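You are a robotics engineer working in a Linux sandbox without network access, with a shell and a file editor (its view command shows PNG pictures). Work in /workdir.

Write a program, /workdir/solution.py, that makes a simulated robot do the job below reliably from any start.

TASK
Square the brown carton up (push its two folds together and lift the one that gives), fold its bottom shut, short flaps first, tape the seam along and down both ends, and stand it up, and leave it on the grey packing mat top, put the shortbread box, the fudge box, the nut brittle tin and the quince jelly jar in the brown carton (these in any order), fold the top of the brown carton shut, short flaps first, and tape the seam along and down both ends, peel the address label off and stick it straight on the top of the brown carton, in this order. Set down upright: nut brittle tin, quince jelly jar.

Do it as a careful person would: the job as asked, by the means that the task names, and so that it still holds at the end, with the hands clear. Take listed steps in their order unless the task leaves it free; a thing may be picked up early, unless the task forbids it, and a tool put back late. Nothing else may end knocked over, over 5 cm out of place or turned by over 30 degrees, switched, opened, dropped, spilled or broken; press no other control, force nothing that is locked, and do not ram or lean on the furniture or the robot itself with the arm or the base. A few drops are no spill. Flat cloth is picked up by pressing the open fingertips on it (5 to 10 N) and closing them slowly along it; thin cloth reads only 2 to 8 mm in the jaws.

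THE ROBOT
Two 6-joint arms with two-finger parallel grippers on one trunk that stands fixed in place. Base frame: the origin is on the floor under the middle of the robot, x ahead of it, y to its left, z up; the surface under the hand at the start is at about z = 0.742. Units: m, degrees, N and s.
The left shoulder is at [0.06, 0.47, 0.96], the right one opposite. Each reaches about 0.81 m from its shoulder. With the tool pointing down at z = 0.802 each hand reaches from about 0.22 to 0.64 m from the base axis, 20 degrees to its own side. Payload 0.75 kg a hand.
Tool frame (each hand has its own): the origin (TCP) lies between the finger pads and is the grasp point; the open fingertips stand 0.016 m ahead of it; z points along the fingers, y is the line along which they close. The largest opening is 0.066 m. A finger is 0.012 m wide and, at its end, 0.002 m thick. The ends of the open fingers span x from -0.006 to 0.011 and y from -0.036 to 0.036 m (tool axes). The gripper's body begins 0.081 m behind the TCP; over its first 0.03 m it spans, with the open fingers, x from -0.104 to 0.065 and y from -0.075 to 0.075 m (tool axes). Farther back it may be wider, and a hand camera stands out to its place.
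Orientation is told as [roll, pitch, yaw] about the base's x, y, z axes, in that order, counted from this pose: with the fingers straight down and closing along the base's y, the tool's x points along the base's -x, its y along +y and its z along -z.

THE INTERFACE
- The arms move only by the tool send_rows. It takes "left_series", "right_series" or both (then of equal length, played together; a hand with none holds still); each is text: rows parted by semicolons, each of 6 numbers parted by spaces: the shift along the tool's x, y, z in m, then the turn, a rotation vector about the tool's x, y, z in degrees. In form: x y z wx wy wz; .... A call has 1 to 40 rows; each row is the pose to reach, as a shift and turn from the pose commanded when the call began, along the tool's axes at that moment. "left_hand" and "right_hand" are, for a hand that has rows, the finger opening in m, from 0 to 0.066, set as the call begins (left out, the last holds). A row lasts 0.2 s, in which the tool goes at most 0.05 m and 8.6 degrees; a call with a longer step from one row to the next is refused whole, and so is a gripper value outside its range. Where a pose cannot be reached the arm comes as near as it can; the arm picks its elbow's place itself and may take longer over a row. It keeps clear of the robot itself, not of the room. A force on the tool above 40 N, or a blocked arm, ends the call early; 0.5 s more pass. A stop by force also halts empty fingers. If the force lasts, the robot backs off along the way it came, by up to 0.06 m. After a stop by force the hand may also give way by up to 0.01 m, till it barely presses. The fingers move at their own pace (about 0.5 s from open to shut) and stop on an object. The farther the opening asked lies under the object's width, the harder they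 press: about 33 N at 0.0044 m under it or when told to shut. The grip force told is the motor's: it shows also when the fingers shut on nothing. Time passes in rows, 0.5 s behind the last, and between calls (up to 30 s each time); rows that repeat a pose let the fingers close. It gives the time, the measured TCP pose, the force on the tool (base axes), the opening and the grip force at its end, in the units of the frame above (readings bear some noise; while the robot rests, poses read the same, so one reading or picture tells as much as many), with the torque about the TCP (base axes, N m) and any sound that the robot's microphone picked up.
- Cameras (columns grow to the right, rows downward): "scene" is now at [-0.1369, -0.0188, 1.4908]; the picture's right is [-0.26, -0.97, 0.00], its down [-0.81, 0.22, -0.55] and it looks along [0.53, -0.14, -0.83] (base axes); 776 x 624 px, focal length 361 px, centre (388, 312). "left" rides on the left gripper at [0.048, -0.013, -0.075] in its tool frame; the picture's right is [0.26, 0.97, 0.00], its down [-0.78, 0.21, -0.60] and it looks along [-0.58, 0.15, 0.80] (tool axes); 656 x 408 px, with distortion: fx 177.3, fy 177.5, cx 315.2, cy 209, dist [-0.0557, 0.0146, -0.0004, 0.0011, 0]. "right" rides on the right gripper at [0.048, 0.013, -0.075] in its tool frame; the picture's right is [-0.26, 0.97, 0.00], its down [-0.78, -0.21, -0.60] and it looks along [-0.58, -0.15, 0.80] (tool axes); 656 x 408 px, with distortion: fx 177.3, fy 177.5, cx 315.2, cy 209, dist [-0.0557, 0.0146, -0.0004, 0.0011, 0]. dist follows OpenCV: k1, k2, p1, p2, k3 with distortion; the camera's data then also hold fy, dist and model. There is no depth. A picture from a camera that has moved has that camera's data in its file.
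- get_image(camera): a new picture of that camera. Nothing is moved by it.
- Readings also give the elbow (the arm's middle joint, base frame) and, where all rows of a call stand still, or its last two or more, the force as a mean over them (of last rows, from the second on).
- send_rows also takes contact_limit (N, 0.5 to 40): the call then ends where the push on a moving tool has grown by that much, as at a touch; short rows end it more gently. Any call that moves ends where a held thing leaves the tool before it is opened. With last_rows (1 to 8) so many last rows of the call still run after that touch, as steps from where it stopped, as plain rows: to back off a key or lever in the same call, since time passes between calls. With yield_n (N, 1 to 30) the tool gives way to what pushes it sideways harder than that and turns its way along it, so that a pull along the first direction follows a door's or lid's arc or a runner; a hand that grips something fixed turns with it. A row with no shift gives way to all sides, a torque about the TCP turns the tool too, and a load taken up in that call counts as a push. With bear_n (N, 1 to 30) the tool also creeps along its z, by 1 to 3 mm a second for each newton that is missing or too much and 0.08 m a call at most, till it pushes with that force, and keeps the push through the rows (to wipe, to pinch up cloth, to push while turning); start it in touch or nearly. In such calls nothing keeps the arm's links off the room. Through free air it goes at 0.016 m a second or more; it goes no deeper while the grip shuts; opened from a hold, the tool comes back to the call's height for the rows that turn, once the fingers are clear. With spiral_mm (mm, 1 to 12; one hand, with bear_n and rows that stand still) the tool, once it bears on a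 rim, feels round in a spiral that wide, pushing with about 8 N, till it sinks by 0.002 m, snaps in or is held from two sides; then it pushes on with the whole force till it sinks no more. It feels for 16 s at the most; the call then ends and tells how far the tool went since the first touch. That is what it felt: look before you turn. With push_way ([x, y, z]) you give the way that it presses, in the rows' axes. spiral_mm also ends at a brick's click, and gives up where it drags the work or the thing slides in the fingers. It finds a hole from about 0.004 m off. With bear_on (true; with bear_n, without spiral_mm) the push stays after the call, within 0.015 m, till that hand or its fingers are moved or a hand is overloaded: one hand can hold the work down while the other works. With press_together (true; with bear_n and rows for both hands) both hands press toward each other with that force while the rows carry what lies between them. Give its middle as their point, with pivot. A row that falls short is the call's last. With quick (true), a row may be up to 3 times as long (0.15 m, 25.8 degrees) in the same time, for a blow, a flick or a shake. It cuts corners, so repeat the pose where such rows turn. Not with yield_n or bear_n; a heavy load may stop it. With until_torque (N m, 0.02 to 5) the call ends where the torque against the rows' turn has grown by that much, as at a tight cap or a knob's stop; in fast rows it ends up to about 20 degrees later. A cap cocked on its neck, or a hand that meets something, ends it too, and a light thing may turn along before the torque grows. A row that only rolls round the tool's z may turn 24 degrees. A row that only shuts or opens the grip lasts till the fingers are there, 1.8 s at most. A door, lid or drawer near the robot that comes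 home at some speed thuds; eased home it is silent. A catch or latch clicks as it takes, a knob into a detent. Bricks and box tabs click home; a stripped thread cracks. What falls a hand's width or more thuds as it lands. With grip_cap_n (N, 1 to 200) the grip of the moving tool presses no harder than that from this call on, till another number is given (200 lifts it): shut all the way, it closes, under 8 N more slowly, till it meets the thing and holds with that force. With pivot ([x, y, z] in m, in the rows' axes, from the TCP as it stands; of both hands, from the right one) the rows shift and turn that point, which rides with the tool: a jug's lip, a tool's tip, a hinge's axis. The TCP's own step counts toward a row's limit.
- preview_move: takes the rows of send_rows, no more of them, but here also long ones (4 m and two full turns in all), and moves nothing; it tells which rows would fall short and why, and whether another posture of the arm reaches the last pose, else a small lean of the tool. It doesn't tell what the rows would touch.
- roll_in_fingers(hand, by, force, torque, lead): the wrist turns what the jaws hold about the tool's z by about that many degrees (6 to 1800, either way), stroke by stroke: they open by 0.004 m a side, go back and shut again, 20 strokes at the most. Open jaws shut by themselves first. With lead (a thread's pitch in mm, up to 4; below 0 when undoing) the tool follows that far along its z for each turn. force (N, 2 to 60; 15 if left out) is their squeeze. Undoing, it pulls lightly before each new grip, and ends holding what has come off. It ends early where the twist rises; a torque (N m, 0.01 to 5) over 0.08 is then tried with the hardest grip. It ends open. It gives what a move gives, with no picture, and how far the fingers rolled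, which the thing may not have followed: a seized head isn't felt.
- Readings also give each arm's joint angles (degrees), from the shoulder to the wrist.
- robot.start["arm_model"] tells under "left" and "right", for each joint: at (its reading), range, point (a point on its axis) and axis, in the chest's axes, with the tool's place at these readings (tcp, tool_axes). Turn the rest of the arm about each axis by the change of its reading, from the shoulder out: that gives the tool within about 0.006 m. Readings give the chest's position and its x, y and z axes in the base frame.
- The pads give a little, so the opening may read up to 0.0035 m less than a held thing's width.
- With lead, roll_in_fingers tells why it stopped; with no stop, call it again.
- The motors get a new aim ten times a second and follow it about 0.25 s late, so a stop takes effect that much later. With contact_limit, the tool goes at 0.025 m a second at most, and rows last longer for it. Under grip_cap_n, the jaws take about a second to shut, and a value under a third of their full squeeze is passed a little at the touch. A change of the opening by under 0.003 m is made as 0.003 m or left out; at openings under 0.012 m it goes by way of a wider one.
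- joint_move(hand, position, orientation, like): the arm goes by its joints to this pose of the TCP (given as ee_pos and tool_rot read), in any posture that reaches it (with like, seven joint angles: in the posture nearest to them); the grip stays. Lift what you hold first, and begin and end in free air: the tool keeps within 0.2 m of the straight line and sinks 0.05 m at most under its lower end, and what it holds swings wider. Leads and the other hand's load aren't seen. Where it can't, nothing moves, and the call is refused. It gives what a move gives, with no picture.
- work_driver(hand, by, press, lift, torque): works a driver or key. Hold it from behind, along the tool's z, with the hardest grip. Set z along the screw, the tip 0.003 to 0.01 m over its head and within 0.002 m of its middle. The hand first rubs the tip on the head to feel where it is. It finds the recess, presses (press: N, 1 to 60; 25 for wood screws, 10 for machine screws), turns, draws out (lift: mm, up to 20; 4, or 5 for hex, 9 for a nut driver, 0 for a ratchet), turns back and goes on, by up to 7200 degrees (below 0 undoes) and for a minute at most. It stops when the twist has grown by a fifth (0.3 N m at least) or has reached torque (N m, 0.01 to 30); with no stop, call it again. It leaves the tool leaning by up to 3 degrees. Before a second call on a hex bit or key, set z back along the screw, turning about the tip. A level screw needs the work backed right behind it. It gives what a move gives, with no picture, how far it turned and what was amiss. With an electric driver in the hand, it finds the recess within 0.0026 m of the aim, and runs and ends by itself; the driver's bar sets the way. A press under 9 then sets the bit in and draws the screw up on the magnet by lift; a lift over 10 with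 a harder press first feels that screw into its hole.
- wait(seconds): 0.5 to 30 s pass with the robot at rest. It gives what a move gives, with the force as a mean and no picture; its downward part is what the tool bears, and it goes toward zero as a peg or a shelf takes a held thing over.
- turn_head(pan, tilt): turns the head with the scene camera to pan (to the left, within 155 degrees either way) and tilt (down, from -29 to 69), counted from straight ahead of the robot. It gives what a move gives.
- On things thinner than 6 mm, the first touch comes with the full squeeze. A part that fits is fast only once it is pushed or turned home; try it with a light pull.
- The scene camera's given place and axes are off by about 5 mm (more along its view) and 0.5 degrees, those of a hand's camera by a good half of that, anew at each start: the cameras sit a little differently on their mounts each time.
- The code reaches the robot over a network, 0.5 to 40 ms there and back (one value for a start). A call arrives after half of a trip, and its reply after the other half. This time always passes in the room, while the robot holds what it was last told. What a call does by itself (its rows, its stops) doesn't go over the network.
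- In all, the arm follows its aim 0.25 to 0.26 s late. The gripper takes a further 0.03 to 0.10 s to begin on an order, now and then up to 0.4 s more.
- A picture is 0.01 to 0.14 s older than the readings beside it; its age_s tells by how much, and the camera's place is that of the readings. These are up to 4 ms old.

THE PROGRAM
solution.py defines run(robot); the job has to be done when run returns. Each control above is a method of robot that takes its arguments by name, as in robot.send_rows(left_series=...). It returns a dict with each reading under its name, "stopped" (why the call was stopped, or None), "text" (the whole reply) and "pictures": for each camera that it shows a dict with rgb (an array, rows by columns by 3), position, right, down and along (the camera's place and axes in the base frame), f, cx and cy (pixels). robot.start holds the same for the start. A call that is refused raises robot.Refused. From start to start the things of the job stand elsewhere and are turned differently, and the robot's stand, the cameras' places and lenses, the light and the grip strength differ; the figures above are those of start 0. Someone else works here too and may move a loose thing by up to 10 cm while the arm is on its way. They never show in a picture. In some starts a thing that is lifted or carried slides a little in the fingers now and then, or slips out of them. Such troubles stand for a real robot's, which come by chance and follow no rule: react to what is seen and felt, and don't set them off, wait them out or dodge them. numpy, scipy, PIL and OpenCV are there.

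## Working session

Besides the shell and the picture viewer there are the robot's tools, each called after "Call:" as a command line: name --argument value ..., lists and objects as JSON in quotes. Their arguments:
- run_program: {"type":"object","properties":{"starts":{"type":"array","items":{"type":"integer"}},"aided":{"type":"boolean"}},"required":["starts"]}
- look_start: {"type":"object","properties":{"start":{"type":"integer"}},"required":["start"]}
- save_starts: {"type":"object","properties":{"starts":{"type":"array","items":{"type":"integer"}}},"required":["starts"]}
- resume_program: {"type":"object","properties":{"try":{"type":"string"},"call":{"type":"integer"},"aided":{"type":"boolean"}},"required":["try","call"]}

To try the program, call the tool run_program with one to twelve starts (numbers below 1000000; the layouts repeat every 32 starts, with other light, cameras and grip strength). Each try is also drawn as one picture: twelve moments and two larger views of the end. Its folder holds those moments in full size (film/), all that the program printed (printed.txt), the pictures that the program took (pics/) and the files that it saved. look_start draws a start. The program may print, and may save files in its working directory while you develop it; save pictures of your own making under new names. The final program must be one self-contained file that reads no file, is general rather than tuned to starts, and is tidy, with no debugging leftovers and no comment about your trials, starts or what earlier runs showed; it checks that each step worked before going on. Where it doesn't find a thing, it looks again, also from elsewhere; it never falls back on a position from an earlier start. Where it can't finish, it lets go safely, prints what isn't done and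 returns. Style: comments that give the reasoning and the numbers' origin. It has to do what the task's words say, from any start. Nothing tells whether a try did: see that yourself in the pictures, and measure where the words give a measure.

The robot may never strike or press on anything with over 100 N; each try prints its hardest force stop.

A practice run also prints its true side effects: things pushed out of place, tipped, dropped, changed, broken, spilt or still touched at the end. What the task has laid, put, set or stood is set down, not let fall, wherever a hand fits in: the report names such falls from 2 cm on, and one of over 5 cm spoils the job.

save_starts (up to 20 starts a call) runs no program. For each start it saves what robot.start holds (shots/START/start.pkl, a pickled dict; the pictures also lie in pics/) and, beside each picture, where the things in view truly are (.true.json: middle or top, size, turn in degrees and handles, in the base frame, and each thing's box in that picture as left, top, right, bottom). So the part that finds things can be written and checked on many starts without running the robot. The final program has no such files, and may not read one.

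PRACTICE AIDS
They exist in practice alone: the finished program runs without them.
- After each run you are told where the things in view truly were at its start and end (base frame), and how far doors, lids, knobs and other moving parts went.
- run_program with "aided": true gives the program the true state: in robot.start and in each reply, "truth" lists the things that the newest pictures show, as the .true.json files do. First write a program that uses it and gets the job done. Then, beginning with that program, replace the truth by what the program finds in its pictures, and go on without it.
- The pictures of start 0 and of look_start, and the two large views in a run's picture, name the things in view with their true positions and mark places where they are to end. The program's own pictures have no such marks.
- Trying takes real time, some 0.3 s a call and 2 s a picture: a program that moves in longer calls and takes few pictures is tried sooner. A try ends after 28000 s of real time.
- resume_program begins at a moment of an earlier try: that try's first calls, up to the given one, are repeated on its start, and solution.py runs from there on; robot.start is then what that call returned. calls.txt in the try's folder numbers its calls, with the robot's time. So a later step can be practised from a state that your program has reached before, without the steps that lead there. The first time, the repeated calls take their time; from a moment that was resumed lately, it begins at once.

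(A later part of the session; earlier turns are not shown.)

```bash
cd /workdir && cat dev/see.py dev/find.py
```

```text
# ---------------------------------------------------------------- pictures

def blur(image, sigma):
    return cv2.GaussianBlur(image, (0, 0), sigma)


def sample(image, pixels):
    """Values between the pixels; 0 beyond the picture."""
    where = np.float32(pixels).reshape(-1, 1, 2)
    parts = [cv2.remap(image, where[i:i + 30000], None, cv2.INTER_LINEAR) for i in range(0, len(where), 30000)]
    return np.concatenate(parts).reshape(pixels.shape[:-1] + image.shape[2:])


def climb(score, start, steps, finest):
    """Pattern search for the highest score; the steps halve down to `finest` of their first size."""
    best, at, size = score(start), vec(*start), 1.0
    while size >= finest:
        before = best
        for step in np.diag(steps)[np.nonzero(steps)] * size:
            for way in (step, -step):
                tried = best
                while (value := score(at + way)) > best:
                    best, at = value, at + way
                if best > tried:
                    break
        if best == before:
            size /= 2
    return best, at


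class View:
    """A picture freed of its lens's distortion, with its camera's pose."""

    def __init__(self, picture):
        self.focal, self.middle = vec(picture["f"], picture.get("fy", picture["f"])), vec(picture["cx"], picture["cy"]) - 0.5
        axes = np.column_stack([picture["right"], picture["down"], picture["along"]])
        self.pose = self.told = vec(*picture["position"]), Rotation.from_matrix(axes).as_matrix()
        rgb = picture["rgb"]
        if picture.get("dist") is not None:
            rgb = cv2.undistort(rgb, np.vstack([np.column_stack([np.diag(self.focal), self.middle]), EZ]), vec(*picture["dist"]))
        self.rgb = np.float32(rgb)
        self.free = np.ones(rgb.shape[:2], np.float32)  # 0 where the robot is in the way

    def project(self, points, pose=None):
        p, R = pose or self.pose
        local = (points - p) @ R
        return self.middle + self.focal * local[..., :2] / np.maximum(local[..., 2:], 0.005)

    def onto(self, pixels, height):
        """Where the rays of these pixels meet a level plane."""
        rays = np.insert((pixels - self.middle) / self.focal, 2, 1.0, axis=-1) @ self.pose[1].T
        return self.pose[0] + rays * (height - self.pose[0][2]) / np.minimum(rays[..., 2:], -0.01)

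    def normals(self, points, along, pose=None):
        """Pixels of points on lines, and the lines' right-hand normals in the picture."""
        pixels = self.project(points, pose)
        run = self.project(points + 0.001 * along, pose) - pixels
        return pixels, run[..., ::-1] * (-1, 1) / (np.linalg.norm(run, axis=-1, keepdims=True) + 1e-9)

    def shrunk(self, by):
        view = copy(self)
        view.rgb, view.free = (cv2.resize(image, None, fx=1 / by, fy=1 / by, interpolation=cv2.INTER_AREA) for image in (self.rgb, self.free))
        view.focal, view.middle = self.focal / by, (self.middle + 0.5) / by - 0.5
        return view

    def hide(self, solids, margin):
        """Mark what lies behind these convex solids."""
        covered = np.zeros(self.free.shape, np.uint8)
        for points in solids:
            cv2.fillConvexPoly(covered, cv2.convexHull(np.int32(self.project(points).clip(-9999, 9999))), 1)
        self.free[cv2.dilate(covered, np.ones((2 * margin + 1,) * 2, np.uint8)) > 0] = 0


class Stencil:
    """Evidence for a thing (-1 to 1 for each pixel) in a window around `point`, at twice the picture's size."""

    def __init__(self, view, evidence, point, radius):
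        self.view = view
        half = int(radius * view.focal[0] / np.linalg.norm(point - view.pose[0]) * 2)
        self.origin = view.project(point) - half / 2
        grid = np.float32(self.origin + np.dstack(np.meshgrid(np.arange(2 * half), np.arange(2 * half))) / 2)
        self.evidence = cv2.remap(np.float32(evidence * view.free), grid, None, cv2.INTER_LINEAR)

    def mask(self, solids):
        mask = np.zeros(self.evidence.shape, np.uint8)
        for points in solids:
            hull = cv2.convexHull(np.float32((self.view.project(points) - self.origin) * 2))
            cv2.fillConvexPoly(mask, np.int32(hull * 16), 1, cv2.LINE_8, 4)
        return mask

    def cover(self, solids):
        """The evidence inside the outline of these convex solids, in pixels."""
        mask = self.mask(solids)
        return cv2.mean(self.evidence, mask)[0] * cv2.countNonZero(mask) / 4


def finger_solids(pose, opening):
    """Both fingers as wedges, cut off ahead of the hand's camera, and grown by 2 mm."""
    wedge = np.array([(x, y, z) for z, xs, ys in ((0.018, (-0.008, 0.013), (-0.002, 0.006)), (-0.06, (-0.026, 0.048), (-0.002, 0.034)))
                      for x in xs for y in ys]) + (0, opening / 2, 0)
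    return [pose[0] + (wedge * (1, side, 1)) @ pose[1].T for side in (1, -1)]


def arm_solids(hand, pose, q, opening):
    """Fingers, rail, camera with bracket, wrist and forearm, each roughly convex."""
    elbow, wrist = links(hand, q)[:2]
    root, parts = pose[0] - 0.11 * pose[1][:, 2], outline(*pose)
    rail = np.vstack([parts[:28], pose[0] + CUBE * (0.03, 0.065, 0.01) @ pose[1].T - 0.068 * pose[1][:, 2]])
    return (finger_solids(pose, opening) + [rail, np.vstack([parts[28:], parts[28:] - 0.03 * pose[1][:, 2]])]
            + [np.vstack([a + 0.035 * CUBE, b + 0.03 * CUBE]) for a, b in ((wrist, root), (wrist, elbow))])


# ---------------------------------------------------------------- the mat as a yardstick
# The joints read up to 3 degrees off, which puts a fingertip 2 cm from where it is read. But these
# errors stay the same for a whole job, so pictures of the mat's edges from a few postures give them away.

MAT_HALF = vec(0.15, 0.21)


def mat_edges(x, y, yaw):
    """Points along the mat's edges, anticlockwise, and the edges' directions."""
    corners = np.array([(-1, -1), (1, -1), (1, 1), (-1, 1), (-1, -1)]) * MAT_HALF
    points = np.vstack([np.linspace(a, b, 32)[1:-1] for a, b in zip(corners, corners[1:])])
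    along = np.repeat([EX, EY, -EX, -EY], 30, axis=0)
    return vec(x, y, MAT) + np.insert(points, 2, 0.0, axis=1) @ rz(yaw).T, along @ rz(yaw).T


def warmth(view, sigma):
    """Log of red over blue: wood and card are 0.75 warmer than the mat in any light."""
    smooth = np.log(blur(view.rgb, sigma) + 8)
    return smooth[..., 0] - smooth[..., 2]


def edge_score(view, warm, pixels, normals):
    rise = sample(warm, pixels + 3 * normals) - sample(warm, pixels - 3 * normals)
    return (rise.clip(-0.1, 0.5) * sample(view.free, pixels + 3 * normals) * sample(view.free, pixels - 3 * normals)).sum(axis=-1)


def trace_mat(view, edges, pose, reach):
    """Which edge points are seen, and the pixel and normal of each, within `reach` of where they are expected."""
    pixels, normals = view.normals(*edges, pose)
    offsets = np.arange(-reach - 2, reach + 2.1, 0.5)
    line = pixels[:, None] + offsets[:, None] * normals[:, None]
    level, warm, free = (sample(image, line) for image in (blur(view.rgb[..., 0] - view.rgb[..., 2], 0.7), warmth(view, 0.7), view.free))
    rise = (level[:, 6:-2] - level[:, 2:-6]) * (warm[:, 8:] - warm[:, :-8] > 0.25) * (free[:, 8:] * free[:, :-8] > 0.99)
    peak = (rise * np.exp(-(offsets[4:-4] / reach) ** 2 / 2)).argmax(axis=1).clip(1, rise.shape[1] - 2)
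    before, top, after = (rise[np.arange(len(peak)), peak + i] for i in (-1, 0, 1))
    seen = (before > 0) & (after > 0) & (top >= before) & (top > after)
    offset = offsets[4 + peak] + 0.25 * (after - before) / np.maximum(2 * top - before - after, 1e-6)
    return np.nonzero(seen)[0], (pixels + offset[:, None] * normals)[seen], normals[seen]


def misfit(view, points, pose, trace):
    return ((view.project(points[trace[0]], pose) - trace[1]) * trace[2]).sum(axis=1)


def register(view, edges):
    """Trace the mat's edges in a view whose pose may be off by 8 degrees; None if they are not clear."""
    warm = warmth(view, 2.5)
    turns = [vec(0, 0, 0, *w) for w in product(range(-8, 9, 2), range(-8, 9, 2), range(-6, 7, 3))]
    by = max(turns, key=lambda by: edge_score(view, warm, *view.normals(*edges, nudged(view.pose, by))) - 0.2 * np.linalg.norm(by))
    for reach in (9, 6, 4, 3):
        trace = trace_mat(view, edges, nudged(view.pose, by), reach)
        if len(trace[0]) < 25:
            return None
        fit = least_squares(lambda by: np.r_[misfit(view, edges[0], nudged(view.pose, by), trace), by[:3] / 0.02, by[3:] / 6],
                            by, loss="cauchy", f_scale=reach / 6, x_scale=[0.003] * 3 + [1] * 3)
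        by = fit.x
    good = np.abs(fit.fun[:-6]) < 0.7
    plausible = np.linalg.norm(by[:3]) < 0.04 and np.linalg.norm(by[3:]) < 10
    return [part[good] for part in trace] if plausible and good.sum() >= 25 else None


def find_mat(view):
    """The mat's middle and turn, from a search over all of the table that both arms reach."""
    warm = warmth(view, 2.0)
    shifts = np.array([(x, y, 0) for x in np.arange(0.3, 0.66, 0.008) for y in np.arange(-0.45, 0.2, 0.008)])
    found = []
    for yaw in (-8, -4, 0, 4, 8):
        points, along = mat_edges(0, 0, yaw)
        scores = edge_score(view, warm, *view.normals(points + shifts[:, None], along))
        found.append((scores.max(), *shifts[scores.argmax(), :2], yaw))
    return climb(lambda at: edge_score(view, warm, *view.normals(*mat_edges(*at))), max(found)[1:], (0.004, 0.004, 2), 0.1)[1]


def adjust(mat, scene, shots):
    """Fit the mat's place, the scene camera's error and each arm's errors to all traces at once.

    `scene` is (view, trace) and `shots` lists (hand, joints, view, trace). Each arm has its nine
    errors and six for its camera's mount. The spreads are those given for this robot.
    """
    arm_spread = [1.5] * 6 + [0.003] * 3 + [0.003] * 3 + [0.3] * 3
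    spread = vec(0.05, 0.05, 5, 0.005, 0.005, 0.008, 0.5, 0.5, 0.5, *arm_spread, *arm_spread)
    arms = {hand: Arm(hand) for hand in HANDS}

    def misfits(x):
        points, errors = mat_edges(*mat + x[:3])[0], dict(zip(HANDS, x[9:].reshape(2, 15)))
        for hand in HANDS:
            arms[hand].error = errors[hand][:9]
        return [misfit(scene[0], points, nudged(scene[0].told, x[3:9]), scene[1])] + [
            misfit(view, points, nudged(arms[hand].truly(view.told, q), errors[hand][9:]), trace) for hand, q, view, trace in shots]

    while True:
        # Neighbouring edge points err alike, so they count as good to 0.6 pixels though they scatter by 0.15.
        x = spread * least_squares(lambda u: np.r_[np.concatenate(misfits(u * spread)) / 0.6, u], np.zeros(len(spread)), method="lm").x
        errors = [np.sqrt(np.mean(part ** 2)) for part in misfits(x)[1:]]
        note("adjust", np.round(errors, 2))
        if not shots or max(errors) < 0.6:
            return mat + x[:3], x[3:9], dict(zip(HANDS, x[9:].reshape(2, 15))), shots
        shots = [shot for shot, error in zip(shots, errors) if error < max(errors)]


CAMERA_AT = {"left": vec(0.048, -0.013, -0.075), "right": vec(0.048, 0.013, -0.075)}
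CAMERA_ALONG = {"left": vec(-0.58, 0.15, 0.80), "right": vec(-0.58, -0.15, 0.80)}


def in_view(hand, pose, point):
    """Whether a point is well inside the hand camera's picture, and beyond the fingers."""
    way = unit(pose[1].T @ (point - pose[0]) - CAMERA_AT[hand])
    return way @ CAMERA_ALONG[hand] > cos(38) and way[0] > -0.45


HEAD = {"pan": -5, "tilt": 50}
PARK = {"left": (vec(0.28, 0.40, 1.08), aim(-15, 10)), "right": (vec(0.28, -0.48, 1.08), aim(0, 10))}


def look(b, camera="scene", pan=None):
    """A new view, its pose corrected and the robot marked in it. With `pan` the head looks aside for it."""
    if pan is not None:
        b.robot.turn_head(**{**HEAD, "pan": pan})
    view = View(b.picture(camera))
    if pan is not None:
        b.robot.turn_head(**HEAD)
    view.pose = nudged(view.told if camera == "scene" else b.arm[camera].truly(view.told, b.joints(camera)), b.mount[camera])
    for hand in HANDS:
        solids = arm_solids(hand, b.pose(hand), b.joints(hand), b.opening(hand))
        view.hide(solids[:2] if hand == camera else solids, 3)
    return view


def sighting_poses(hand, mat, count):
    """Postures as unlike each other as can be, high over the table, from which the hand sees the mat."""
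    def surroundings(points):
        return np.minimum(points[:, 2] - 0.88, mat[0] + 0.2 - points[:, 0])

    found = []
    for x, y, turned, tilt, roll in product((0.28, 0.46), (-0.15, 0.05, 0.25), (-60, -20, 20, 60), (10, 35, 65), range(-160, 200, 40)):
        p = vec(x, mat[1] + y, 0.98)
        R = aim(heading(p - SHOULDER[hand]) + turned, tilt, roll)
        if in_view(hand, (p, R), vec(*mat[:2], MAT)):
            q = rate_route(hand, [(p, R)], [surroundings], least=10)[1]
            found += [] if q is None else [q]
    found, chosen = np.array(found), [0]
    while len(chosen) < count:
        chosen.append(cdist(np.exp(1j * np.radians(found)).view(float) * np.repeat((3, 3, 3, 1, 1.5, 1), 2),
                            np.exp(1j * np.radians(found[chosen])).view(float) * np.repeat((3, 3, 3, 1, 1.5, 1), 2)).min(axis=1).argmax())
    return list(found[chosen])


def calibrate(b):
    """Find the mat, then learn from its edges how far off the cameras and the joints' readings are."""
    b.robot.turn_head(**HEAD)
    park(b, *HANDS)
    for pan in (None, -20, 10):
        scene = look(b, pan=pan)
        mat = find_mat(scene)
        if traced := register(scene, mat_edges(*mat)):
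            break
    else:
        raise Stuck("the packing mat is not to be seen")
    shots = []
    for hand in HANDS:
        postures = sighting_poses(hand, mat, 18)
        # The carton hides much of the mat, so some pictures are of no use; seven good ones are plenty.
        while postures and sum(shot[0] == hand for shot in shots) < 7:
            q = postures.pop(np.argmin([np.abs(q - b.arm[hand].q).max() for q in postures[:max(1, len(postures) - 10)]]))
            if b.by_joints(hand, q):
                b.wait(0.5)
                view = look(b, hand)
                trace = register(view, mat_edges(*mat))
                shots += [(hand, b.joints(hand), view, trace)] if trace else []
                note('shot', hand, q.round(), trace and len(trace[0]))
        park(b, hand)
    b.mat, b.mount["scene"], errors, kept = adjust(mat, (scene, traced), shots)
    note('calibration', (mat, scene, traced, shots), b.mat, b.mount['scene'], errors, kept)
    for hand in HANDS:
        if sum(shot[0] == hand for shot in kept) < 4:
            raise Stuck("the %s hand's camera does not make out the mat" % hand)
        b.arm[hand].error, b.mount[hand] = errors[hand][:9], errors[hand][9:]
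    b.take_over(HANDS)


# ---------------------------------------------------------------- finding things

# A block's twelve edges: the two axes whose faces meet there, the signs of these faces, the edge's own axis.
BLOCK_EDGES = np.array([(a, b, sa, sb, 3 - a - b) for a, b in ((0, 1), (0, 2), (1, 2)) for sa in (1, -1) for sb in (1, -1)])


def seen_edges(blocks, eye, ridges=False):
    """Points on the blocks' unhidden outlines, and the piece of edge that each stands for."""
    middles, axes, halves = blocks
    local = np.einsum("bi,bij->bj", eye - middles, axes)
    a, b, sa, sb, c = BLOCK_EDGES.T
    first, second = local[:, a] * sa > halves[:, a], local[:, b] * sb > halves[:, b]
    block, edge = np.nonzero((first | second if ridges else first ^ second) & (halves[:, c] > BOARD))
    arms = (axes * halves[:, None]).transpose(0, 2, 1)
    run = arms[block, c[edge]]
    points = middles[block] + arms[block, a[edge]] * sa[edge, None] + arms[block, b[edge]] * sb[edge, None]
    points = (points[:, None] + np.linspace(-0.9, 0.9, 10)[:, None] * run[:, None]).reshape(-1, 3)
    rays = (points - eye) @ axes
    near, far = ((sign * np.sign(rays) * (halves[:, None] - 0.0002) - local[:, None]) / (rays + 1e-12) for sign in (-1, 1))
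    seen = ~(near.max(axis=2) < np.minimum(far.min(axis=2), 1)).any(axis=0)
    return points[seen], np.repeat(run / 5, 10, axis=0)[seen]


class Edges:
    """Where the picture's colour steps, and in which direction: as a doubled angle, so that either sign counts."""

    def __init__(self, view):
        self.view = view
        r, g, b = np.moveaxis(np.log(blur(view.rgb, 0.6) + 20), 2, 0)
        # Card and wood differ more in hue than in brightness, and hue is grainier.
        dy, dx = np.gradient(np.array([g, blur(2.5 * (r - g), 0.7), blur(1.5 * (b - g), 0.7)]), axis=(1, 2))
        size = np.sqrt((dx ** 2 + dy ** 2).sum(axis=0))
        field = np.dstack([(dx ** 2 - dy ** 2).sum(axis=0), (2 * dx * dy).sum(axis=0)]) / ((size + 1e-6) * (size + 0.1))[..., None]
        # Taking off the local mean leaves nothing of the wood's grain.
        self.fine, self.coarse = ((blur(field, sigma) - blur(field, 5)) * view.free[..., None] for sigma in (0.5, 1.8))

    def showing(self, points, pieces, coarse=False):
        """How clearly each piece of edge shows, and its length in pixels."""
        pixels = self.view.project(points)
        u, v = np.moveaxis(self.view.project(points + pieces) - pixels, -1, 0)
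        field = sample(self.coarse if coarse else self.fine, pixels)
        return (field[..., 0] * (v * v - u * u) - 2 * field[..., 1] * u * v) / (u * u + v * v + 1e-12), np.hypot(u, v)

    def along(self, points, pieces, coarse=False):
        """The length (pixels) of these pieces of edge, weighted by how clearly each shows."""
        return np.multiply(*self.showing(points, pieces, coarse)).sum(axis=-1)

    def length(self, points, pieces):
        """The length (pixels) of as much of these pieces as is in view."""
        pixels = self.view.project(points)
        return np.linalg.norm(self.view.project(points + pieces) - pixels, axis=1) @ sample(self.view.free, pixels).clip(0.3)


def card_evidence(view, mat):
    """1 where something warm covers the mat, -1 on all that is grey or cool, 0 on what may be wood."""
    on_mat = np.zeros(view.free.shape, np.uint8)
    cv2.fillConvexPoly(on_mat, cv2.convexHull(np.int32(view.project(mat_edges(*mat)[0]).round())), 1)
    on_mat = cv2.erode(on_mat, np.ones((3, 3), np.uint8)) > 0
    warm = warmth(view, 0.7)
    evidence = ((warm - np.percentile(warm[on_mat & (view.free > 0)], 6) - 0.35) / 0.15).clip(-1, 1)
    return np.where(on_mat, evidence, np.minimum(evidence, 0))


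def find_carton(view, mat, guesses, reach=0.1, turns=range(-30, 31, 6), skews=(0, -14, 14)):
    """From guesses at how the carton stands and is folded: the best fit, and the share of its edges that show."""
    edges, eye = Edges(view), view.pose[0]
    stencil = Stencil(view, card_evidence(view, mat), guesses[0].centre, 0.4)

    def score(carton, guess, coarse=True):
        # Edges that do not show count against a fit. A flap seen edge on or face on shows little of its angle, so straying from the guess costs too.
        blocks = carton.boards()
        outlines = seen_edges(blocks, eye)
        return (edges.along(*outlines, coarse) * (2.2 if coarse else 1) - 0.2 * edges.length(*outlines) + 0.06 * stencil.cover(vertices(*blocks))
                - 0.5 * np.abs(carton.flaps - guess.flaps).sum() - 0.3 * abs(carton.skew - guess.skew))

    def varied(carton, by):
        return carton.but(centre=carton.centre + (*by[:2], 0), R=rz(by[2]) @ carton.R, skew=abs(carton.skew + by[3]),
                          flaps=carton.flaps + (*by[4:], 0, 0, 0, 0)).grounded()

    def refined(carton, guess, steps, finest, coarse=True):
        return varied(carton, climb(lambda by: score(varied(carton, by), guess, coarse), np.zeros(8), steps, finest)[1])

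    grid = np.arange(-reach, reach + 0.001, 0.007)
    shifts = np.array([(x, y, 0) for x in grid for y in grid if math.hypot(x, y) <= reach])
    fits = []
    for guess in guesses:
        peaks = []
        # Until an end is shut, the walls may lean otherwise than guessed.
        loose = guess.flaps[[0, 4]].max() < 60
        for turned, skewed in product(turns, [by for by in skews if by == 0 or loose and 15 < guess.skew + by < 110]):
            points, pieces = seen_edges(varied(guess, vec(0, 0, turned, skewed, 0, 0, 0, 0)).boards(), eye)
            scores = edges.along(points[::2] + shifts[:, None], pieces[::2], True)
            for _ in range(3):
                best = shifts[scores.argmax()]
                peaks.append(varied(guess, vec(*best[:2], turned, skewed, 0, 0, 0, 0)))
                scores[np.linalg.norm(shifts - best, axis=1) < 0.02] = -np.inf
        for carton in [guess] + sorted(peaks, key=lambda peak: -score(peak, guess))[:3]:
            carton = refined(carton, guess, (0.004, 0.004, 2, 4, 0, 0, 0, 0), 0.5)
            for i in range(4 * guess.upright):
                carton = max((carton.folded(carton.flaps[i] + by, i) for by in range(-48, 49, 6)), key=lambda option: score(option, guess))
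            fits.append((refined(carton, guess, (0.004, 0.004, 2, 4, *[5 * guess.upright] * 4), 0.5), guess))
    carton, guess = max(fits, key=lambda fit: score(*fit) - 150 * np.linalg.norm(fit[0].centre - fit[1].centre))
    carton = refined(carton, guess, (0.002, 0.002, 1, 2, *[3 * guess.upright] * 4), 0.2, False)
    outlines = seen_edges(carton.boards(), eye)
    return carton, edges.along(*outlines) / edges.length(*outlines)


def circle(pose, radius, count=36):
    """Points round a circle in a frame's x-y plane, and the piece of edge that each stands for."""
    ring = np.array([flat(angle) for angle in np.arange(count) * 360 / count])
    return pose[0] + radius * ring @ pose[1].T, 2 * math.pi * radius / count * np.cross(EZ, ring) @ pose[1].T


def tints(view, mat):
    """Redness, blueness, brightness and what parts brown (above 0) from yellow.

    They are logarithms, counted from the mat's grey so as to be free of the light and the camera.
    """
    logs = np.log(blur(view.rgb, 0.8) + 8)
    spots = vec(*mat[:2], MAT) + np.array([(x, y, 0) for x in np.linspace(-0.145, 0.145, 30) for y in np.linspace(-0.205, 0.205, 40)])
    pixels = view.project(spots)
    found = sample(logs, pixels)[sample(view.free, pixels) > 0.99]
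    warm = found[:, 0] - found[:, 2]
    r, g, b = np.moveaxis(logs - np.median(found[warm < np.percentile(warm, 6) + 0.15], axis=0), 2, 0)
    return r - g, b - g, g, r - g + 0.4 * (b - g)
```

```bash
cd /workdir && cat dev/thing.py; cat tmp/V.py; cat mk fk lg; cat tmp/a3.py
```

```text
# ---------------------------------------------------------------- goods, label feeder and tape gun

SIZES = {"nut brittle tin": (0.051, 0.051, 0.062), "quince jelly jar": (0.048, 0.048, 0.058),
         "fudge box": (0.075, 0.05, 0.036), "shortbread box": (0.11, 0.046, 0.04),
         "label feeder": (0.118, 0.12, 0.075), "tape gun": (0.108, 0.108, 0.058)}
GOODS = list(SIZES)[:4]

# Colours as ranges of the tints (see there), wide enough for glare and shade.
WHITE, BLUE = ((-0.1, 0.12), (-0.12, 0.1), (0.35, 9)), ((-9, 0.15), (0.1, 9), (-9, 0.2))
YELLOW, ORANGE = ((-0.1, 0.3), (-9, -0.14), (0.28, 9), (-9, -0.03)), ((0.15, 9), (-9, -0.15), (-9, 0.3))
PINK, ROSE = ((0, 0.45), (-0.1, 0.1), (0.25, 9)), ((0.25, 0.6), (-0.2, 0.1), (-9, 0.35))
MINT, GREEN = ((-9, -0.03), (-0.25, 0.05), (0.1, 9)), ((-9, -0.08), (-0.45, 0), (-9, 0.3))
DARK, RED = ((-0.08, 0.1), (-0.1, 0.08), (-9, 0.15)), ((0.45, 9), (-0.22, 0.1), (-9, 0.4))
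COLOURS = dict(zip(SIZES, ((WHITE, BLUE), (YELLOW, ORANGE), (PINK, ROSE), (MINT, GREEN), (WHITE, DARK), (RED, RED))))


class Thing:
    """A box or can that stands at (x, y) on `floor`, its length along `yaw`."""

    def __init__(self, name, x=0.0, y=0.0, yaw=0.0, floor=TABLE, lean=0.0):
        self.name, self.foot, self.yaw, self.size = name, vec(x, y, floor), yaw, vec(*SIZES[name])
        self.lean = lean  # about its length, while it is being set down
        self.round = self.size[0] == self.size[1]
        self.top = self.foot + self.size[2] * EZ

    def at(self, x, y, yaw):
        return type(self)(self.name, x, y, yaw, self.foot[2])

    def points(self, xs, ys, z):
        return self.foot + np.array(list(product(xs, ys, [z]))) @ rz(self.yaw).T

    def yaws(self):
        return [0] if self.round else range(0, 180, 15)

    def __call__(self, points):
        """The thing as an obstacle."""
        x, y, z = np.abs((points - self.foot) @ rz(self.yaw)).T
        half, above = self.size / 2, points[:, 2] - self.top[2]
        return outside(np.hypot(x, y) - half[0], above) if self.round else outside(x - half[0], y - half[1], above)

    def rim(self):
        """Points round its foot."""
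        ring = np.array([flat(a) for a in range(0, 360, 15)])
        ring = ring if self.round else (ring * 1.5).clip(-1, 1)
        return self.foot + (ring * self.size / 2) @ rz(self.yaw).T

    def patches(self, eye):
        """Points of its two colours: on its top, and on the sides that face the eye."""
        rim = self.rim()
        top = self.top + np.vstack([(rim[::2] - self.foot) * 0.8, (rim[::4] - self.foot) * 0.4])
        ahead = rim[self(rim + 0.01 * unit((eye - self.foot) * (1, 1, 0)) + 0.01 * EZ) > 0.006]
        return top, np.vstack([ahead[i::2] + share * self.size[2] * EZ for i, share in enumerate((0.25, 0.6))])

    def edges(self, eye):
        if self.round:
            return circle((self.top, np.eye(3)), self.size[0] / 2)
        return seen_edges(((self.foot + self.top)[None] / 2, rz(self.yaw)[None], self.size[None] / 2), eye, True)

    def azimuths(self, hand):
        """The ways in which the fingers may lean with the jaws across its width, the handiest first."""
        reach = heading(self.foot - SHOULDER[hand])
        return [reach + a for a in (0, 30, -30, 60, -60, 90, -90)] if self.round else [reach + wrap(self.yaw - reach, 180)]

    def grasp(self, azimuth, tilt, roll):
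        """High up, so that the gripper's rail stays above the carton's walls."""
        lean = turn(self.lean * flat(self.yaw))
        height = self.size[2] - (0.008 if self.round else 0.004)
        return self.foot + lean[:, 2] * height + abs(sin(self.lean)) * self.size[1] / 2 * EZ, lean @ aim(azimuth, tilt, roll)


LABEL, OVERHANG = vec(0.114, 0.076), 0.024


class Feeder(Thing):
    """The label lies on its top and overhangs the end from which `yaw` points."""

    def yaws(self):
        return range(0, 360, 12)

    def label(self):
        return self.top - (self.size[0] / 2 + OVERHANG - LABEL[0] / 2) * flat(self.yaw)

    def patches(self, eye):
        return (self.points((-0.078, -0.05, -0.02, 0.005, 0.026), (-0.033, 0.033), self.size[2]),
                np.vstack([self.points((-0.035, 0, 0.04), (-0.052, 0.052), self.size[2]), self.points([0.046], (-0.025, 0, 0.025), self.size[2])]))

    def edges(self, eye):
        body = self.points([0.0045], [0], 0.0365)[0]  # a thin bar stands ahead of it
        return seen_edges((np.array([body, self.label()]), np.array([rz(self.yaw)] * 2),
                           np.array([(0.107, 0.118, 0.073), (*LABEL, 0.001)]) / 2), eye)


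# The gun's frame: origin in the roll's middle, x toward the roller, z along the roll's axle.
ROLL_RADIUS, HUB_RADIUS, ROLL_SIDE, AXLE = 0.054, 0.0365, 0.026, 0.029
HANDLE, HANDLE_HALF = vec(-0.1257, -0.0265, 0), vec(0.064, 0.0095, 0.017)
ROLLER, ROLLER_RADIUS = vec(0.103, -0.058, 0), 0.0125
GUN_GRIP = vec(-0.093, -0.027, -0.003)


class Gun(Thing):
    """The tape gun lying on its side, with (x, y) under its roll's middle."""

    def yaws(self):
        return range(0, 360, 8)

    def frame(self):
        return self.foot + AXLE * EZ, rz(self.yaw)

    def __call__(self, points):
        x, y, z = ((points - self.frame()[0]) @ self.frame()[1]).T
        return np.min([super().__call__(points), outside(np.abs(x + 0.037) - 0.155, np.abs(y + 0.027) - 0.012, z - 0.02),
                       outside(np.abs(x - 0.083) - 0.035, np.abs(y + 0.045) - 0.028, z - AXLE)], axis=0)

    def patches(self, eye):
        return (self.points((-0.018, 0, 0.018), (-0.018, 0, 0.018), AXLE + ROLL_SIDE),
                self.points(np.linspace(-0.18, -0.075, 9), [HANDLE[1]], AXLE + 0.012))

    def edges(self, eye):
        p, R = self.frame()
        parts = [circle((p + ROLL_SIDE * EZ, R), radius) for radius in (HUB_RADIUS, ROLL_RADIUS)]
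        parts.append(seen_edges(((p + R @ HANDLE)[None], R[None], HANDLE_HALF[None]), eye))
        return [np.vstack(part) for part in zip(*parts)]


def blank(name):
    return {"label feeder": Feeder, "tape gun": Gun}.get(name, Thing)(name)


def refine_thing(edges, thing, reach):
    """The thing's place within `reach` (m), by its edges alone; and the share of them that shows."""
    def score(at, coarse=False):
        return edges.along(*thing.at(*at).edges(edges.view.pose[0]), coarse)

    turns = 0 if len(thing.yaws()) == 1 else 3
    grid = np.linspace(-reach, reach, 2 * math.ceil(reach / 0.003) + 1)
    shifts = np.array(list(product(grid, grid, [0])))
    starts = []
    for turned in sorted({-2 * turns, -turns, 0, turns, 2 * turns}):
        points, pieces = thing.at(*thing.foot[:2], thing.yaw + turned).edges(edges.view.pose[0])
        scores = edges.along(points + shifts[:, None], pieces, True)
        starts.append((scores.max(), *(thing.foot + shifts[scores.argmax()])[:2], thing.yaw + turned))
    value, at = climb(score, max(starts)[1:], (0.0015, 0.0015, turns / 2), 0.2)
    return thing.at(*at), value / edges.length(*thing.at(*at).edges(edges.view.pose[0]))


def find_thing(view, mat, thing, taken=()):
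    """Search the table for the thing's two colours, and confirm by its edges. Gives it and a score up to 1, or None."""
    tint, edges, eye = tints(view, mat), Edges(view), view.pose[0]
    likeness = [np.float32((1 + np.min([np.minimum(t - low, high - t) for t, (low, high) in zip(tint, colour)], axis=0) / 0.06).clip(-0.5, 1) * view.free)
                for colour in COLOURS[thing.name]]

    def colour_score(thing, shifts=np.zeros((1, 3))):
        first, second = (sample(image, view.project(points + shifts[:, None])).mean(axis=1) for image, points in zip(likeness, thing.patches(eye)))
        return (first + second + np.minimum(first, second)) / 3

    shifts = np.array(list(product(np.arange(-0.21, 0.27, 0.007), np.arange(-0.5, 0.5, 0.007), [0])))
    for solid in taken:
        shifts = shifts[solid(shifts + (*mat[:2], thing.top[2] - 0.02)) > 0.01]
    scores = np.array([colour_score(thing.at(*mat[:2], yaw), shifts) for yaw in thing.yaws()])
    found = []
    for _ in range(3):
        turned, place = np.unravel_index(scores.argmax(), scores.shape)
        scores[:, np.linalg.norm(shifts - shifts[place], axis=1) < 0.04] = -1
        option, shown = refine_thing(edges, thing.at(*(mat + shifts[place])[:2], thing.yaws()[turned]), 0.009)
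        found.append((option, (colour_score(option)[0] + 2 * shown) / 2))
    return max(found, key=lambda option: option[1])


def gun_close_up():
    """The edges that the holding hand's camera sees: two rings round the hub, the roll's rim and the handle's tail."""
    ring = np.array([flat(angle) for angle in np.linspace(150, 250, 16)])
    tail = np.array([(-0.09, -0.0165, 0.014), (-0.194, -0.0165, 0.014), (-0.194, -0.0342, 0.014), (-0.09, -0.0342, 0.014)])
    parts = [(radius * ring + 0.0253 * EZ, np.cross(EZ, ring)) for radius in (0.0354, 0.0375, 0.0529, 0.0529)]
    parts += [(np.linspace(a, b, 10)[1:-1], np.tile(unit(b - a), (8, 1))) for a, b in zip(tail, tail[1:])]
    points, along = (np.vstack(part) for part in zip(*parts))
    return points, 0.0003 * along


def find_hold(view, prior, count=500):
    """How the gun sits in the hand, and how clearly its edges show there; the view's pose is in tool axes.

    The narrow fingers let it slip, pivot about the jaws' line and rock between them. A millimetre moves
    the roll by several pixels, so a crowd of guesses is bred, on a small picture first.
    """
    points, pieces = gun_close_up()
    random = np.random.default_rng(0)
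    spread = vec(0.005, 0.0008, 0.004, 5, 6, 0.6)
    start = np.r_[prior[0], Rotation.from_matrix(prior[1] @ aim(0, 0, 180).T).as_euler("ZYX", degrees=True)] * (1, 0, 1, 0, 1, 0) + (0, -0.026, 0, 0, 0, 0)

    def holds(crowd):
        return crowd[..., :3], Rotation.from_euler("ZYX", crowd[..., 3:], degrees=True).as_matrix() @ aim(0, 0, 180)

    def look_at(crowd):
        p, R = holds(crowd)
        at = (points - p[:, None]) @ R
        return edges.showing(at, pieces @ R, coarse)[0].mean(axis=1), sample(edges.view.free, edges.view.project(at)).mean(axis=1)

    def score(crowd):
        # An edge in view that does not show counts against a guess.
        shown, in_view = look_at(crowd)
        return shown / (0.1 if coarse else 0.3) - 0.35 * in_view - 0.004 * (((crowd - start) / spread) ** 2).sum(axis=1)

    crowd = start + spread * random.normal(size=(count, 6))
    for shrink, coarse in ((6, True), (3, True), (1, True), (1, False)):
        edges = Edges(view.shrunk(shrink))
        scores = score(crowd)
        for _ in range(10):
            a, b, c = crowd[random.integers(count, size=(3, count))]
            young = a + random.uniform(0, 0.8, (count, 1)) * (b - c) + 0.01 * spread * random.normal(size=(count, 6))
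            crowd, scores = np.vstack([crowd, young]), np.r_[scores, score(young)]
            fittest = np.argsort(-scores)[:count]
            crowd, scores = crowd[fittest], scores[fittest]
    shown, in_view = look_at(crowd[:1])
    return holds(crowd[0]), shown[0] / max(0.5, in_view[0])
import os, sys, glob
os.makedirs('/workdir/tmp/v', exist_ok=True); CWD = os.getcwd(); os.chdir('/workdir/tmp/v')
for _f in 'base carton see find thing dbg steps pack main'.split() + os.environ.get('EXTRA', '').split():
    exec(compile(open('/workdir/dev/%s.py' % _f).read(), _f, 'exec'))
os.chdir('/workdir')
def load(f):
    d = pickle.load(open(f, 'rb')); v = object.__new__(View)
    v.rgb = np.float32(cv2.imdecode(d['png'], 1)[:, :, ::-1]); v.pose, v.focal, v.middle = d['pose'], d['focal'], d['middle']
    v.free = np.float32(np.unpackbits(d['free'])[:v.rgb.shape[0] * v.rgb.shape[1]].reshape(v.rgb.shape[:2]))
    d['data'] = thaw(d['data']); d['carton'] = thaw(d['carton']); return v, d
def picture(v, box=None, scale=2, cartons=(), points=()):
    im = cv2.resize(np.uint8(v.rgb[:, :, ::-1]), None, fx=scale, fy=scale, interpolation=cv2.INTER_CUBIC)
    for c, col in zip(cartons, ((0, 255, 0), (255, 0, 255), (255, 255, 0))):
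        for p in v.project(seen_edges(c.boards(), v.pose[0])[0]): cv2.circle(im, tuple(np.int32((p + .5) * scale).tolist()), 1, col, -1)
    for p in points: cv2.circle(im, tuple(np.int32((v.project(p) + .5) * scale).tolist()), 1, (255, 0, 0), -1)
    return im if box is None else im[int(box[1] * scale):int(box[3] * scale), int(box[0] * scale):int(box[2] * scale)]
def sheet(ims, cols, names=None, out='/workdir/tmp/m.png'):
    h, w = max(i.shape[0] for i in ims), max(i.shape[1] for i in ims); S = np.zeros((h * -(-len(ims) // cols), w * cols, 3), np.uint8)
    for k, i in enumerate(ims):
        y, x = k // cols * h, k % cols * w; S[y:y + i.shape[0], x:x + i.shape[1]] = i
        if names: cv2.putText(S, str(names[k]), (x + 3, y + 14), 0, .5, (0, 0, 0), 3); cv2.putText(S, str(names[k]), (x + 3, y + 14), 0, .5, (255, 255, 255), 1)
    cv2.imwrite(out, S)
if __name__ == '__main__':
    fs = [f for p in sys.argv[1:] for f in sorted(glob.glob('/workdir/runs/' + p))]; ims = []
    for f in fs:
        v, d = load(f); ims.append(picture(v, (230, 130, 680, 420), 1.4) if v.rgb.shape[1] > 700 else picture(v, None, 0.96))
    sheet(ims, 2 if len(ims) > 1 else 1, [f.split('runs/')[1].replace('views/', '') for f in fs])
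#!/bin/bash
# ./mk [last stage] [extra dev files]: dev build
cd /workdir/dev; u=${1:-99}; shift; (cat base.py carton.py see.py find.py thing.py dbg.py steps.py pack.py main.py; echo "UNTIL = $u"; cat dbgrun.py; for x in "$@"; do cat $x.py; done) > ../solution.py; python3 -m py_compile ../solution.py
#!/bin/bash
cd /workdir; (if [ $# = 0 ]; then seq 0 31; else echo "$@" | tr ' ' '\n'; fi) | xargs -P 2 -I{} sh -c 'OMP_NUM_THREADS=1 python3 dev/fake.py {} > tmp/fake/{}.txt 2>&1'
for n in ${@:-$(seq 0 31)}; do echo "$n: $(grep -v 'FAST JOINT' tmp/fake/$n.txt | uniq | tr '\n' ' ' | cut -c1-420) | mv $(grep -c '^move' tmp/fake/$n/log.txt) carry $(grep -c carry_the tmp/fake/$n/log.txt) drag $(grep -c drag_the tmp/fake/$n/log.txt) low: $(grep -E '^. .* room (-[0-9]+|0|1|2) ' tmp/fake/$n/log.txt | awk '{printf "%s:%s ", $2, $4}') $(grep slow tmp/fake/$n/log.txt | tr '\n' ' ')"; done
#!/bin/bash
# ./lg start [from-pattern] [lines] [cols]: the newest run's log of a start
cd /workdir; r=$(ls -d runs/*_start$1 | tail -1); echo "== $r"; sed -n "/${2:-.}/,\$p" $r/log.txt | head -${3:-60} | sed -E 's/([^0-9])0\./\1./g; s/\[ +/[/g; s/ +\]/]/g; s/ +/ /g' | cut -c1-${4:-190}
exec(open('/workdir/tmp/V.py').read().split("if __name__")[0])
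m = pickle.load(open('runs/077_start18/mark_5_207.pkl', 'rb')); b = object.__new__(Body); vars(b).update(thaw(m['body'])); b.things = {}
def load_(hand, q, gun=None):
    e, w, p, R = links(hand, q); ax = rz((q*SENSE[hand])[0])[:, 1]
    return np.cross(EZ, w + R[:, 2] * 0.1 + 0.6 * w + 1.2 * e - 2.8 * SHOULDER[hand] + (0 if gun is None else 0.58 * (gun - SHOULDER[hand]))) @ ax
def room(f):
    try: r = f(); return min(p.room for p in r.values()) if isinstance(r, dict) else r.room
    except NoWay: return -99
PLANNING[0] = 1
for x in (0.45,):
  for y in (-0.08, -0.11, -0.14, -0.17, -0.20):
    for yaw in (-20, -28, -36, -44, -52):
        c = on_end(x, y, yaw, 89).folded(100, 1, 3); shut = c.folded(90, 0, 1, 2, 3); t = supposing(b, shut); o = supposing(b, c)
        top = supposing(b, on_end(x, y, yaw, 90, 0).folded(75, 1, 3).folded(-54, 0, 2)); topshut = supposing(b, top.carton.folded(90, 0, 1, 2, 3))
        L = []
        for tt in (t, topshut):
            try:
                pl = plan_taping(tt)['right']; q = pl.posture; ls = []
                for pose in pl.route:
                    q = solve_joints('right', *pose[:2], q); g = placed(pose[:2], relative(GUN_HOLD, (np.zeros(3), np.eye(3))))[0]; ls.append(load_('right', q, g))
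                L.append('tape %3.0f rake %d load %.2f@%d end %.2f' % (pl.room, pl.option[0], max(ls), np.argmax(ls), max(ls[15:])))
            except NoWay: L.append('tape none'.ljust(37))
        print(x, y, yaw, L[0], 'hold %3.0f folds %3.0f crease %3.0f %3.0f tumble %3.0f' % (room(lambda: plan_hold(t)), room(lambda: plan_long_folds(o)), room(lambda: plan_crease(o, 1)), room(lambda: plan_crease(o, 3)), room(lambda: plan_tumble(t))), '| top', L[1], 'close %3.0f' % room(lambda: plan_closing(top)))
```

```bash
cd /workdir && for s in 0 1 5 8 10 14 18 23 24 29; do echo "== $s: $(grep -E 'STUCK|STOP|GAVE|CRASH' runs/077_start$s/log.txt | cut -c1-150 | head -12)"; done
```

```text
== 0: STUCK 80 square the carton up the right hand has no way to lift the fold
STOP 191 stopped in row 2 (right hand): the held thing left the tool; the commanded pose is now the measured one
STUCK 518 pack the goods the quince jelly jar is not to be seen
STUCK 541 pack the goods the quince jelly jar is not to be seen
STUCK 564 pack the goods the quince jelly jar is not to be seen
GAVE UP
== 1: STOP 183 stopped in row 2 (right hand): the held thing left the tool; the commanded pose is now the measured one
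STUCK 413 pack the goods the left hand missed the fudge box
STUCK 742 stick the label on the carton is not where it was
STUCK 766 stick the label on the label feeder is not to be seen
STUCK 782 stick the label on the label feeder is not to be seen
GAVE UP
== 5: STOP 168 stopped in row 2 (right hand): the held thing left the tool; the commanded pose is now the measured one
STUCK 316 shut and tape the bottom the tape does not hold the flaps
STUCK 439 shut and tape the bottom the tape does not hold the flaps
STUCK 661 pack the goods the left hand missed the shortbread box
STOP 681 stopped in row 7 (left hand): the force on the tool changed by as much as was asked; the commanded pose now li
STOP 717 stopped in row 7 (left hand): the force on the tool changed by as much as was asked; the commanded pose now li
== 8: STOP 120 stopped in row 9 (right hand): the force on the tool passed its limit at 40 N (the readings are from after the
STUCK 120 square the carton up stopped in row 9 (right hand): the force on the tool passed its limit at 40 N (the readings are from after the stop); t
STOP 199 stopped in row 2 (right hand): the held thing left the tool; the commanded pose is now the measured one
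STOP 267 stopped in row 4 (right hand): the arm was blocked; the commanded pose is now the measured one
STUCK 267 shut and tape the bottom stopped in row 4 (right hand): the arm was blocked; the commanded pose is now the measured one
STUCK 291 shut and tape the bottom the tape gun is not to be seen
STUCK 307 shut and tape the bottom the tape gun is not to be seen
GAVE UP
== 10: STOP 452 stopped in row 7 (right hand): the force on the tool changed by as much as was asked; the commanded pose now l
STOP 507 stopped in row 7 (right hand): the force on the tool changed by as much as was asked; the commanded pose now l
== 14: STOP 175 stopped in row 2 (right hand): the held thing left the tool; the commanded pose is now the measured one
STOP 190 stopped in row 2 (right hand): the held thing left the tool; the commanded pose is now the measured one
STUCK 248 shut and tape the bottom the tape gun is not in the hand as it should be
STUCK 285 shut and tape the bottom the tape gun is not in the hand as it should be
STUCK 320 shut and tape the bottom the tape gun is not in the hand as it should be
GAVE UP
== 18: STOP 167 stopped in row 2 (right hand): the held thing left the tool; the commanded pose is now the measured one
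STOP 243 stopped in row 3 (right hand): the force on the tool passed its limit at 40 N (the readings are from after the
STOP 244 stopped in row 7 (right hand): the arm was blocked; the commanded pose is now the measured one
STUCK 244 shut and tape the bottom stopped in row 7 (right hand): the arm was blocked; the commanded pose is now the measured one
STUCK 268 shut and tape the bottom the tape gun is not to be seen
STUCK 284 shut and tape the bottom the tape gun is not to be seen
GAVE UP
== 23: STOP 194 stopped in row 2 (right hand): the held thing left the tool; the commanded pose is now the measured one
STOP 249 stopped in row 1 (right hand): the force on the tool passed its limit at 40 N (the readings are from after the
STOP 251 stopped in row 5 (right hand): the force on the tool passed its limit at 40 N (the readings are from after the
STUCK 251 shut and tape the bottom stopped in row 5 (right hand): the force on the tool passed its limit at 40 N (the readings are from after the stop
STUCK 275 shut and tape the bottom the tape gun is not to be seen
STUCK 291 shut and tape the bottom the tape gun is not to be seen
GAVE UP
== 24: STOP 114 stopped in row 9 (right hand): the force on the tool passed its limit at 46 N (the readings are from after the
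STUCK 114 square the carton up stopped in row 9 (right hand): the force on the tool passed its limit at 46 N (the readings are from after the stop); t
STOP 179 stopped in row 2 (right hand): the held thing left the tool; the commanded pose is now the measured one
STUCK 231 shut and tape the bottom a long flap is not held down
STOP 465 stopped in row 7 (left hand): the force on the tool changed by as much as was asked; the commanded pose now li
STOP 497 stopped in row 7 (right hand): the force on the tool changed by as much as was asked; the commanded pose now l
STUCK 689 shut and tape the top the tape does not hold the flaps
STUCK 819 shut and tape the top the tape does not hold the flaps
STUCK 954 stick the label on the left hand has no way to lay the label
STUCK 957 stick the label on the left hand has no way to lay the label
STUCK 960 stick the label on the left hand has no way to lay the label
GAVE UP
== 29: STOP 99 stopped in row 7 (right hand): the force on the tool changed by as much as was asked; the commanded pose now l
STOP 100 stopped in row 3 (right hand): the force on the tool changed by as much as was asked; the commanded pose now l
STOP 119 stopped in row 7 (right hand): the force on the tool changed by as much as was asked; the commanded pose now l
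STOP 228 stopped in row 2 (right hand): the held thing left the tool; the commanded pose is now the measured one
STUCK 487 pack the goods the left hand missed the fudge box
STOP 801 stopped (left hand): the force on the tool passed its limit at 40 N (the readings are from after the stop); th
STUCK 801 stick the label on stopped (left hand): the force on the tool passed its limit at 40 N (the readings are from after the stop); the commanded
STUCK 825 stick the label on the label feeder is not to be seen
STUCK 841 stick the label on the label feeder is not to be seen
GAVE UP
```

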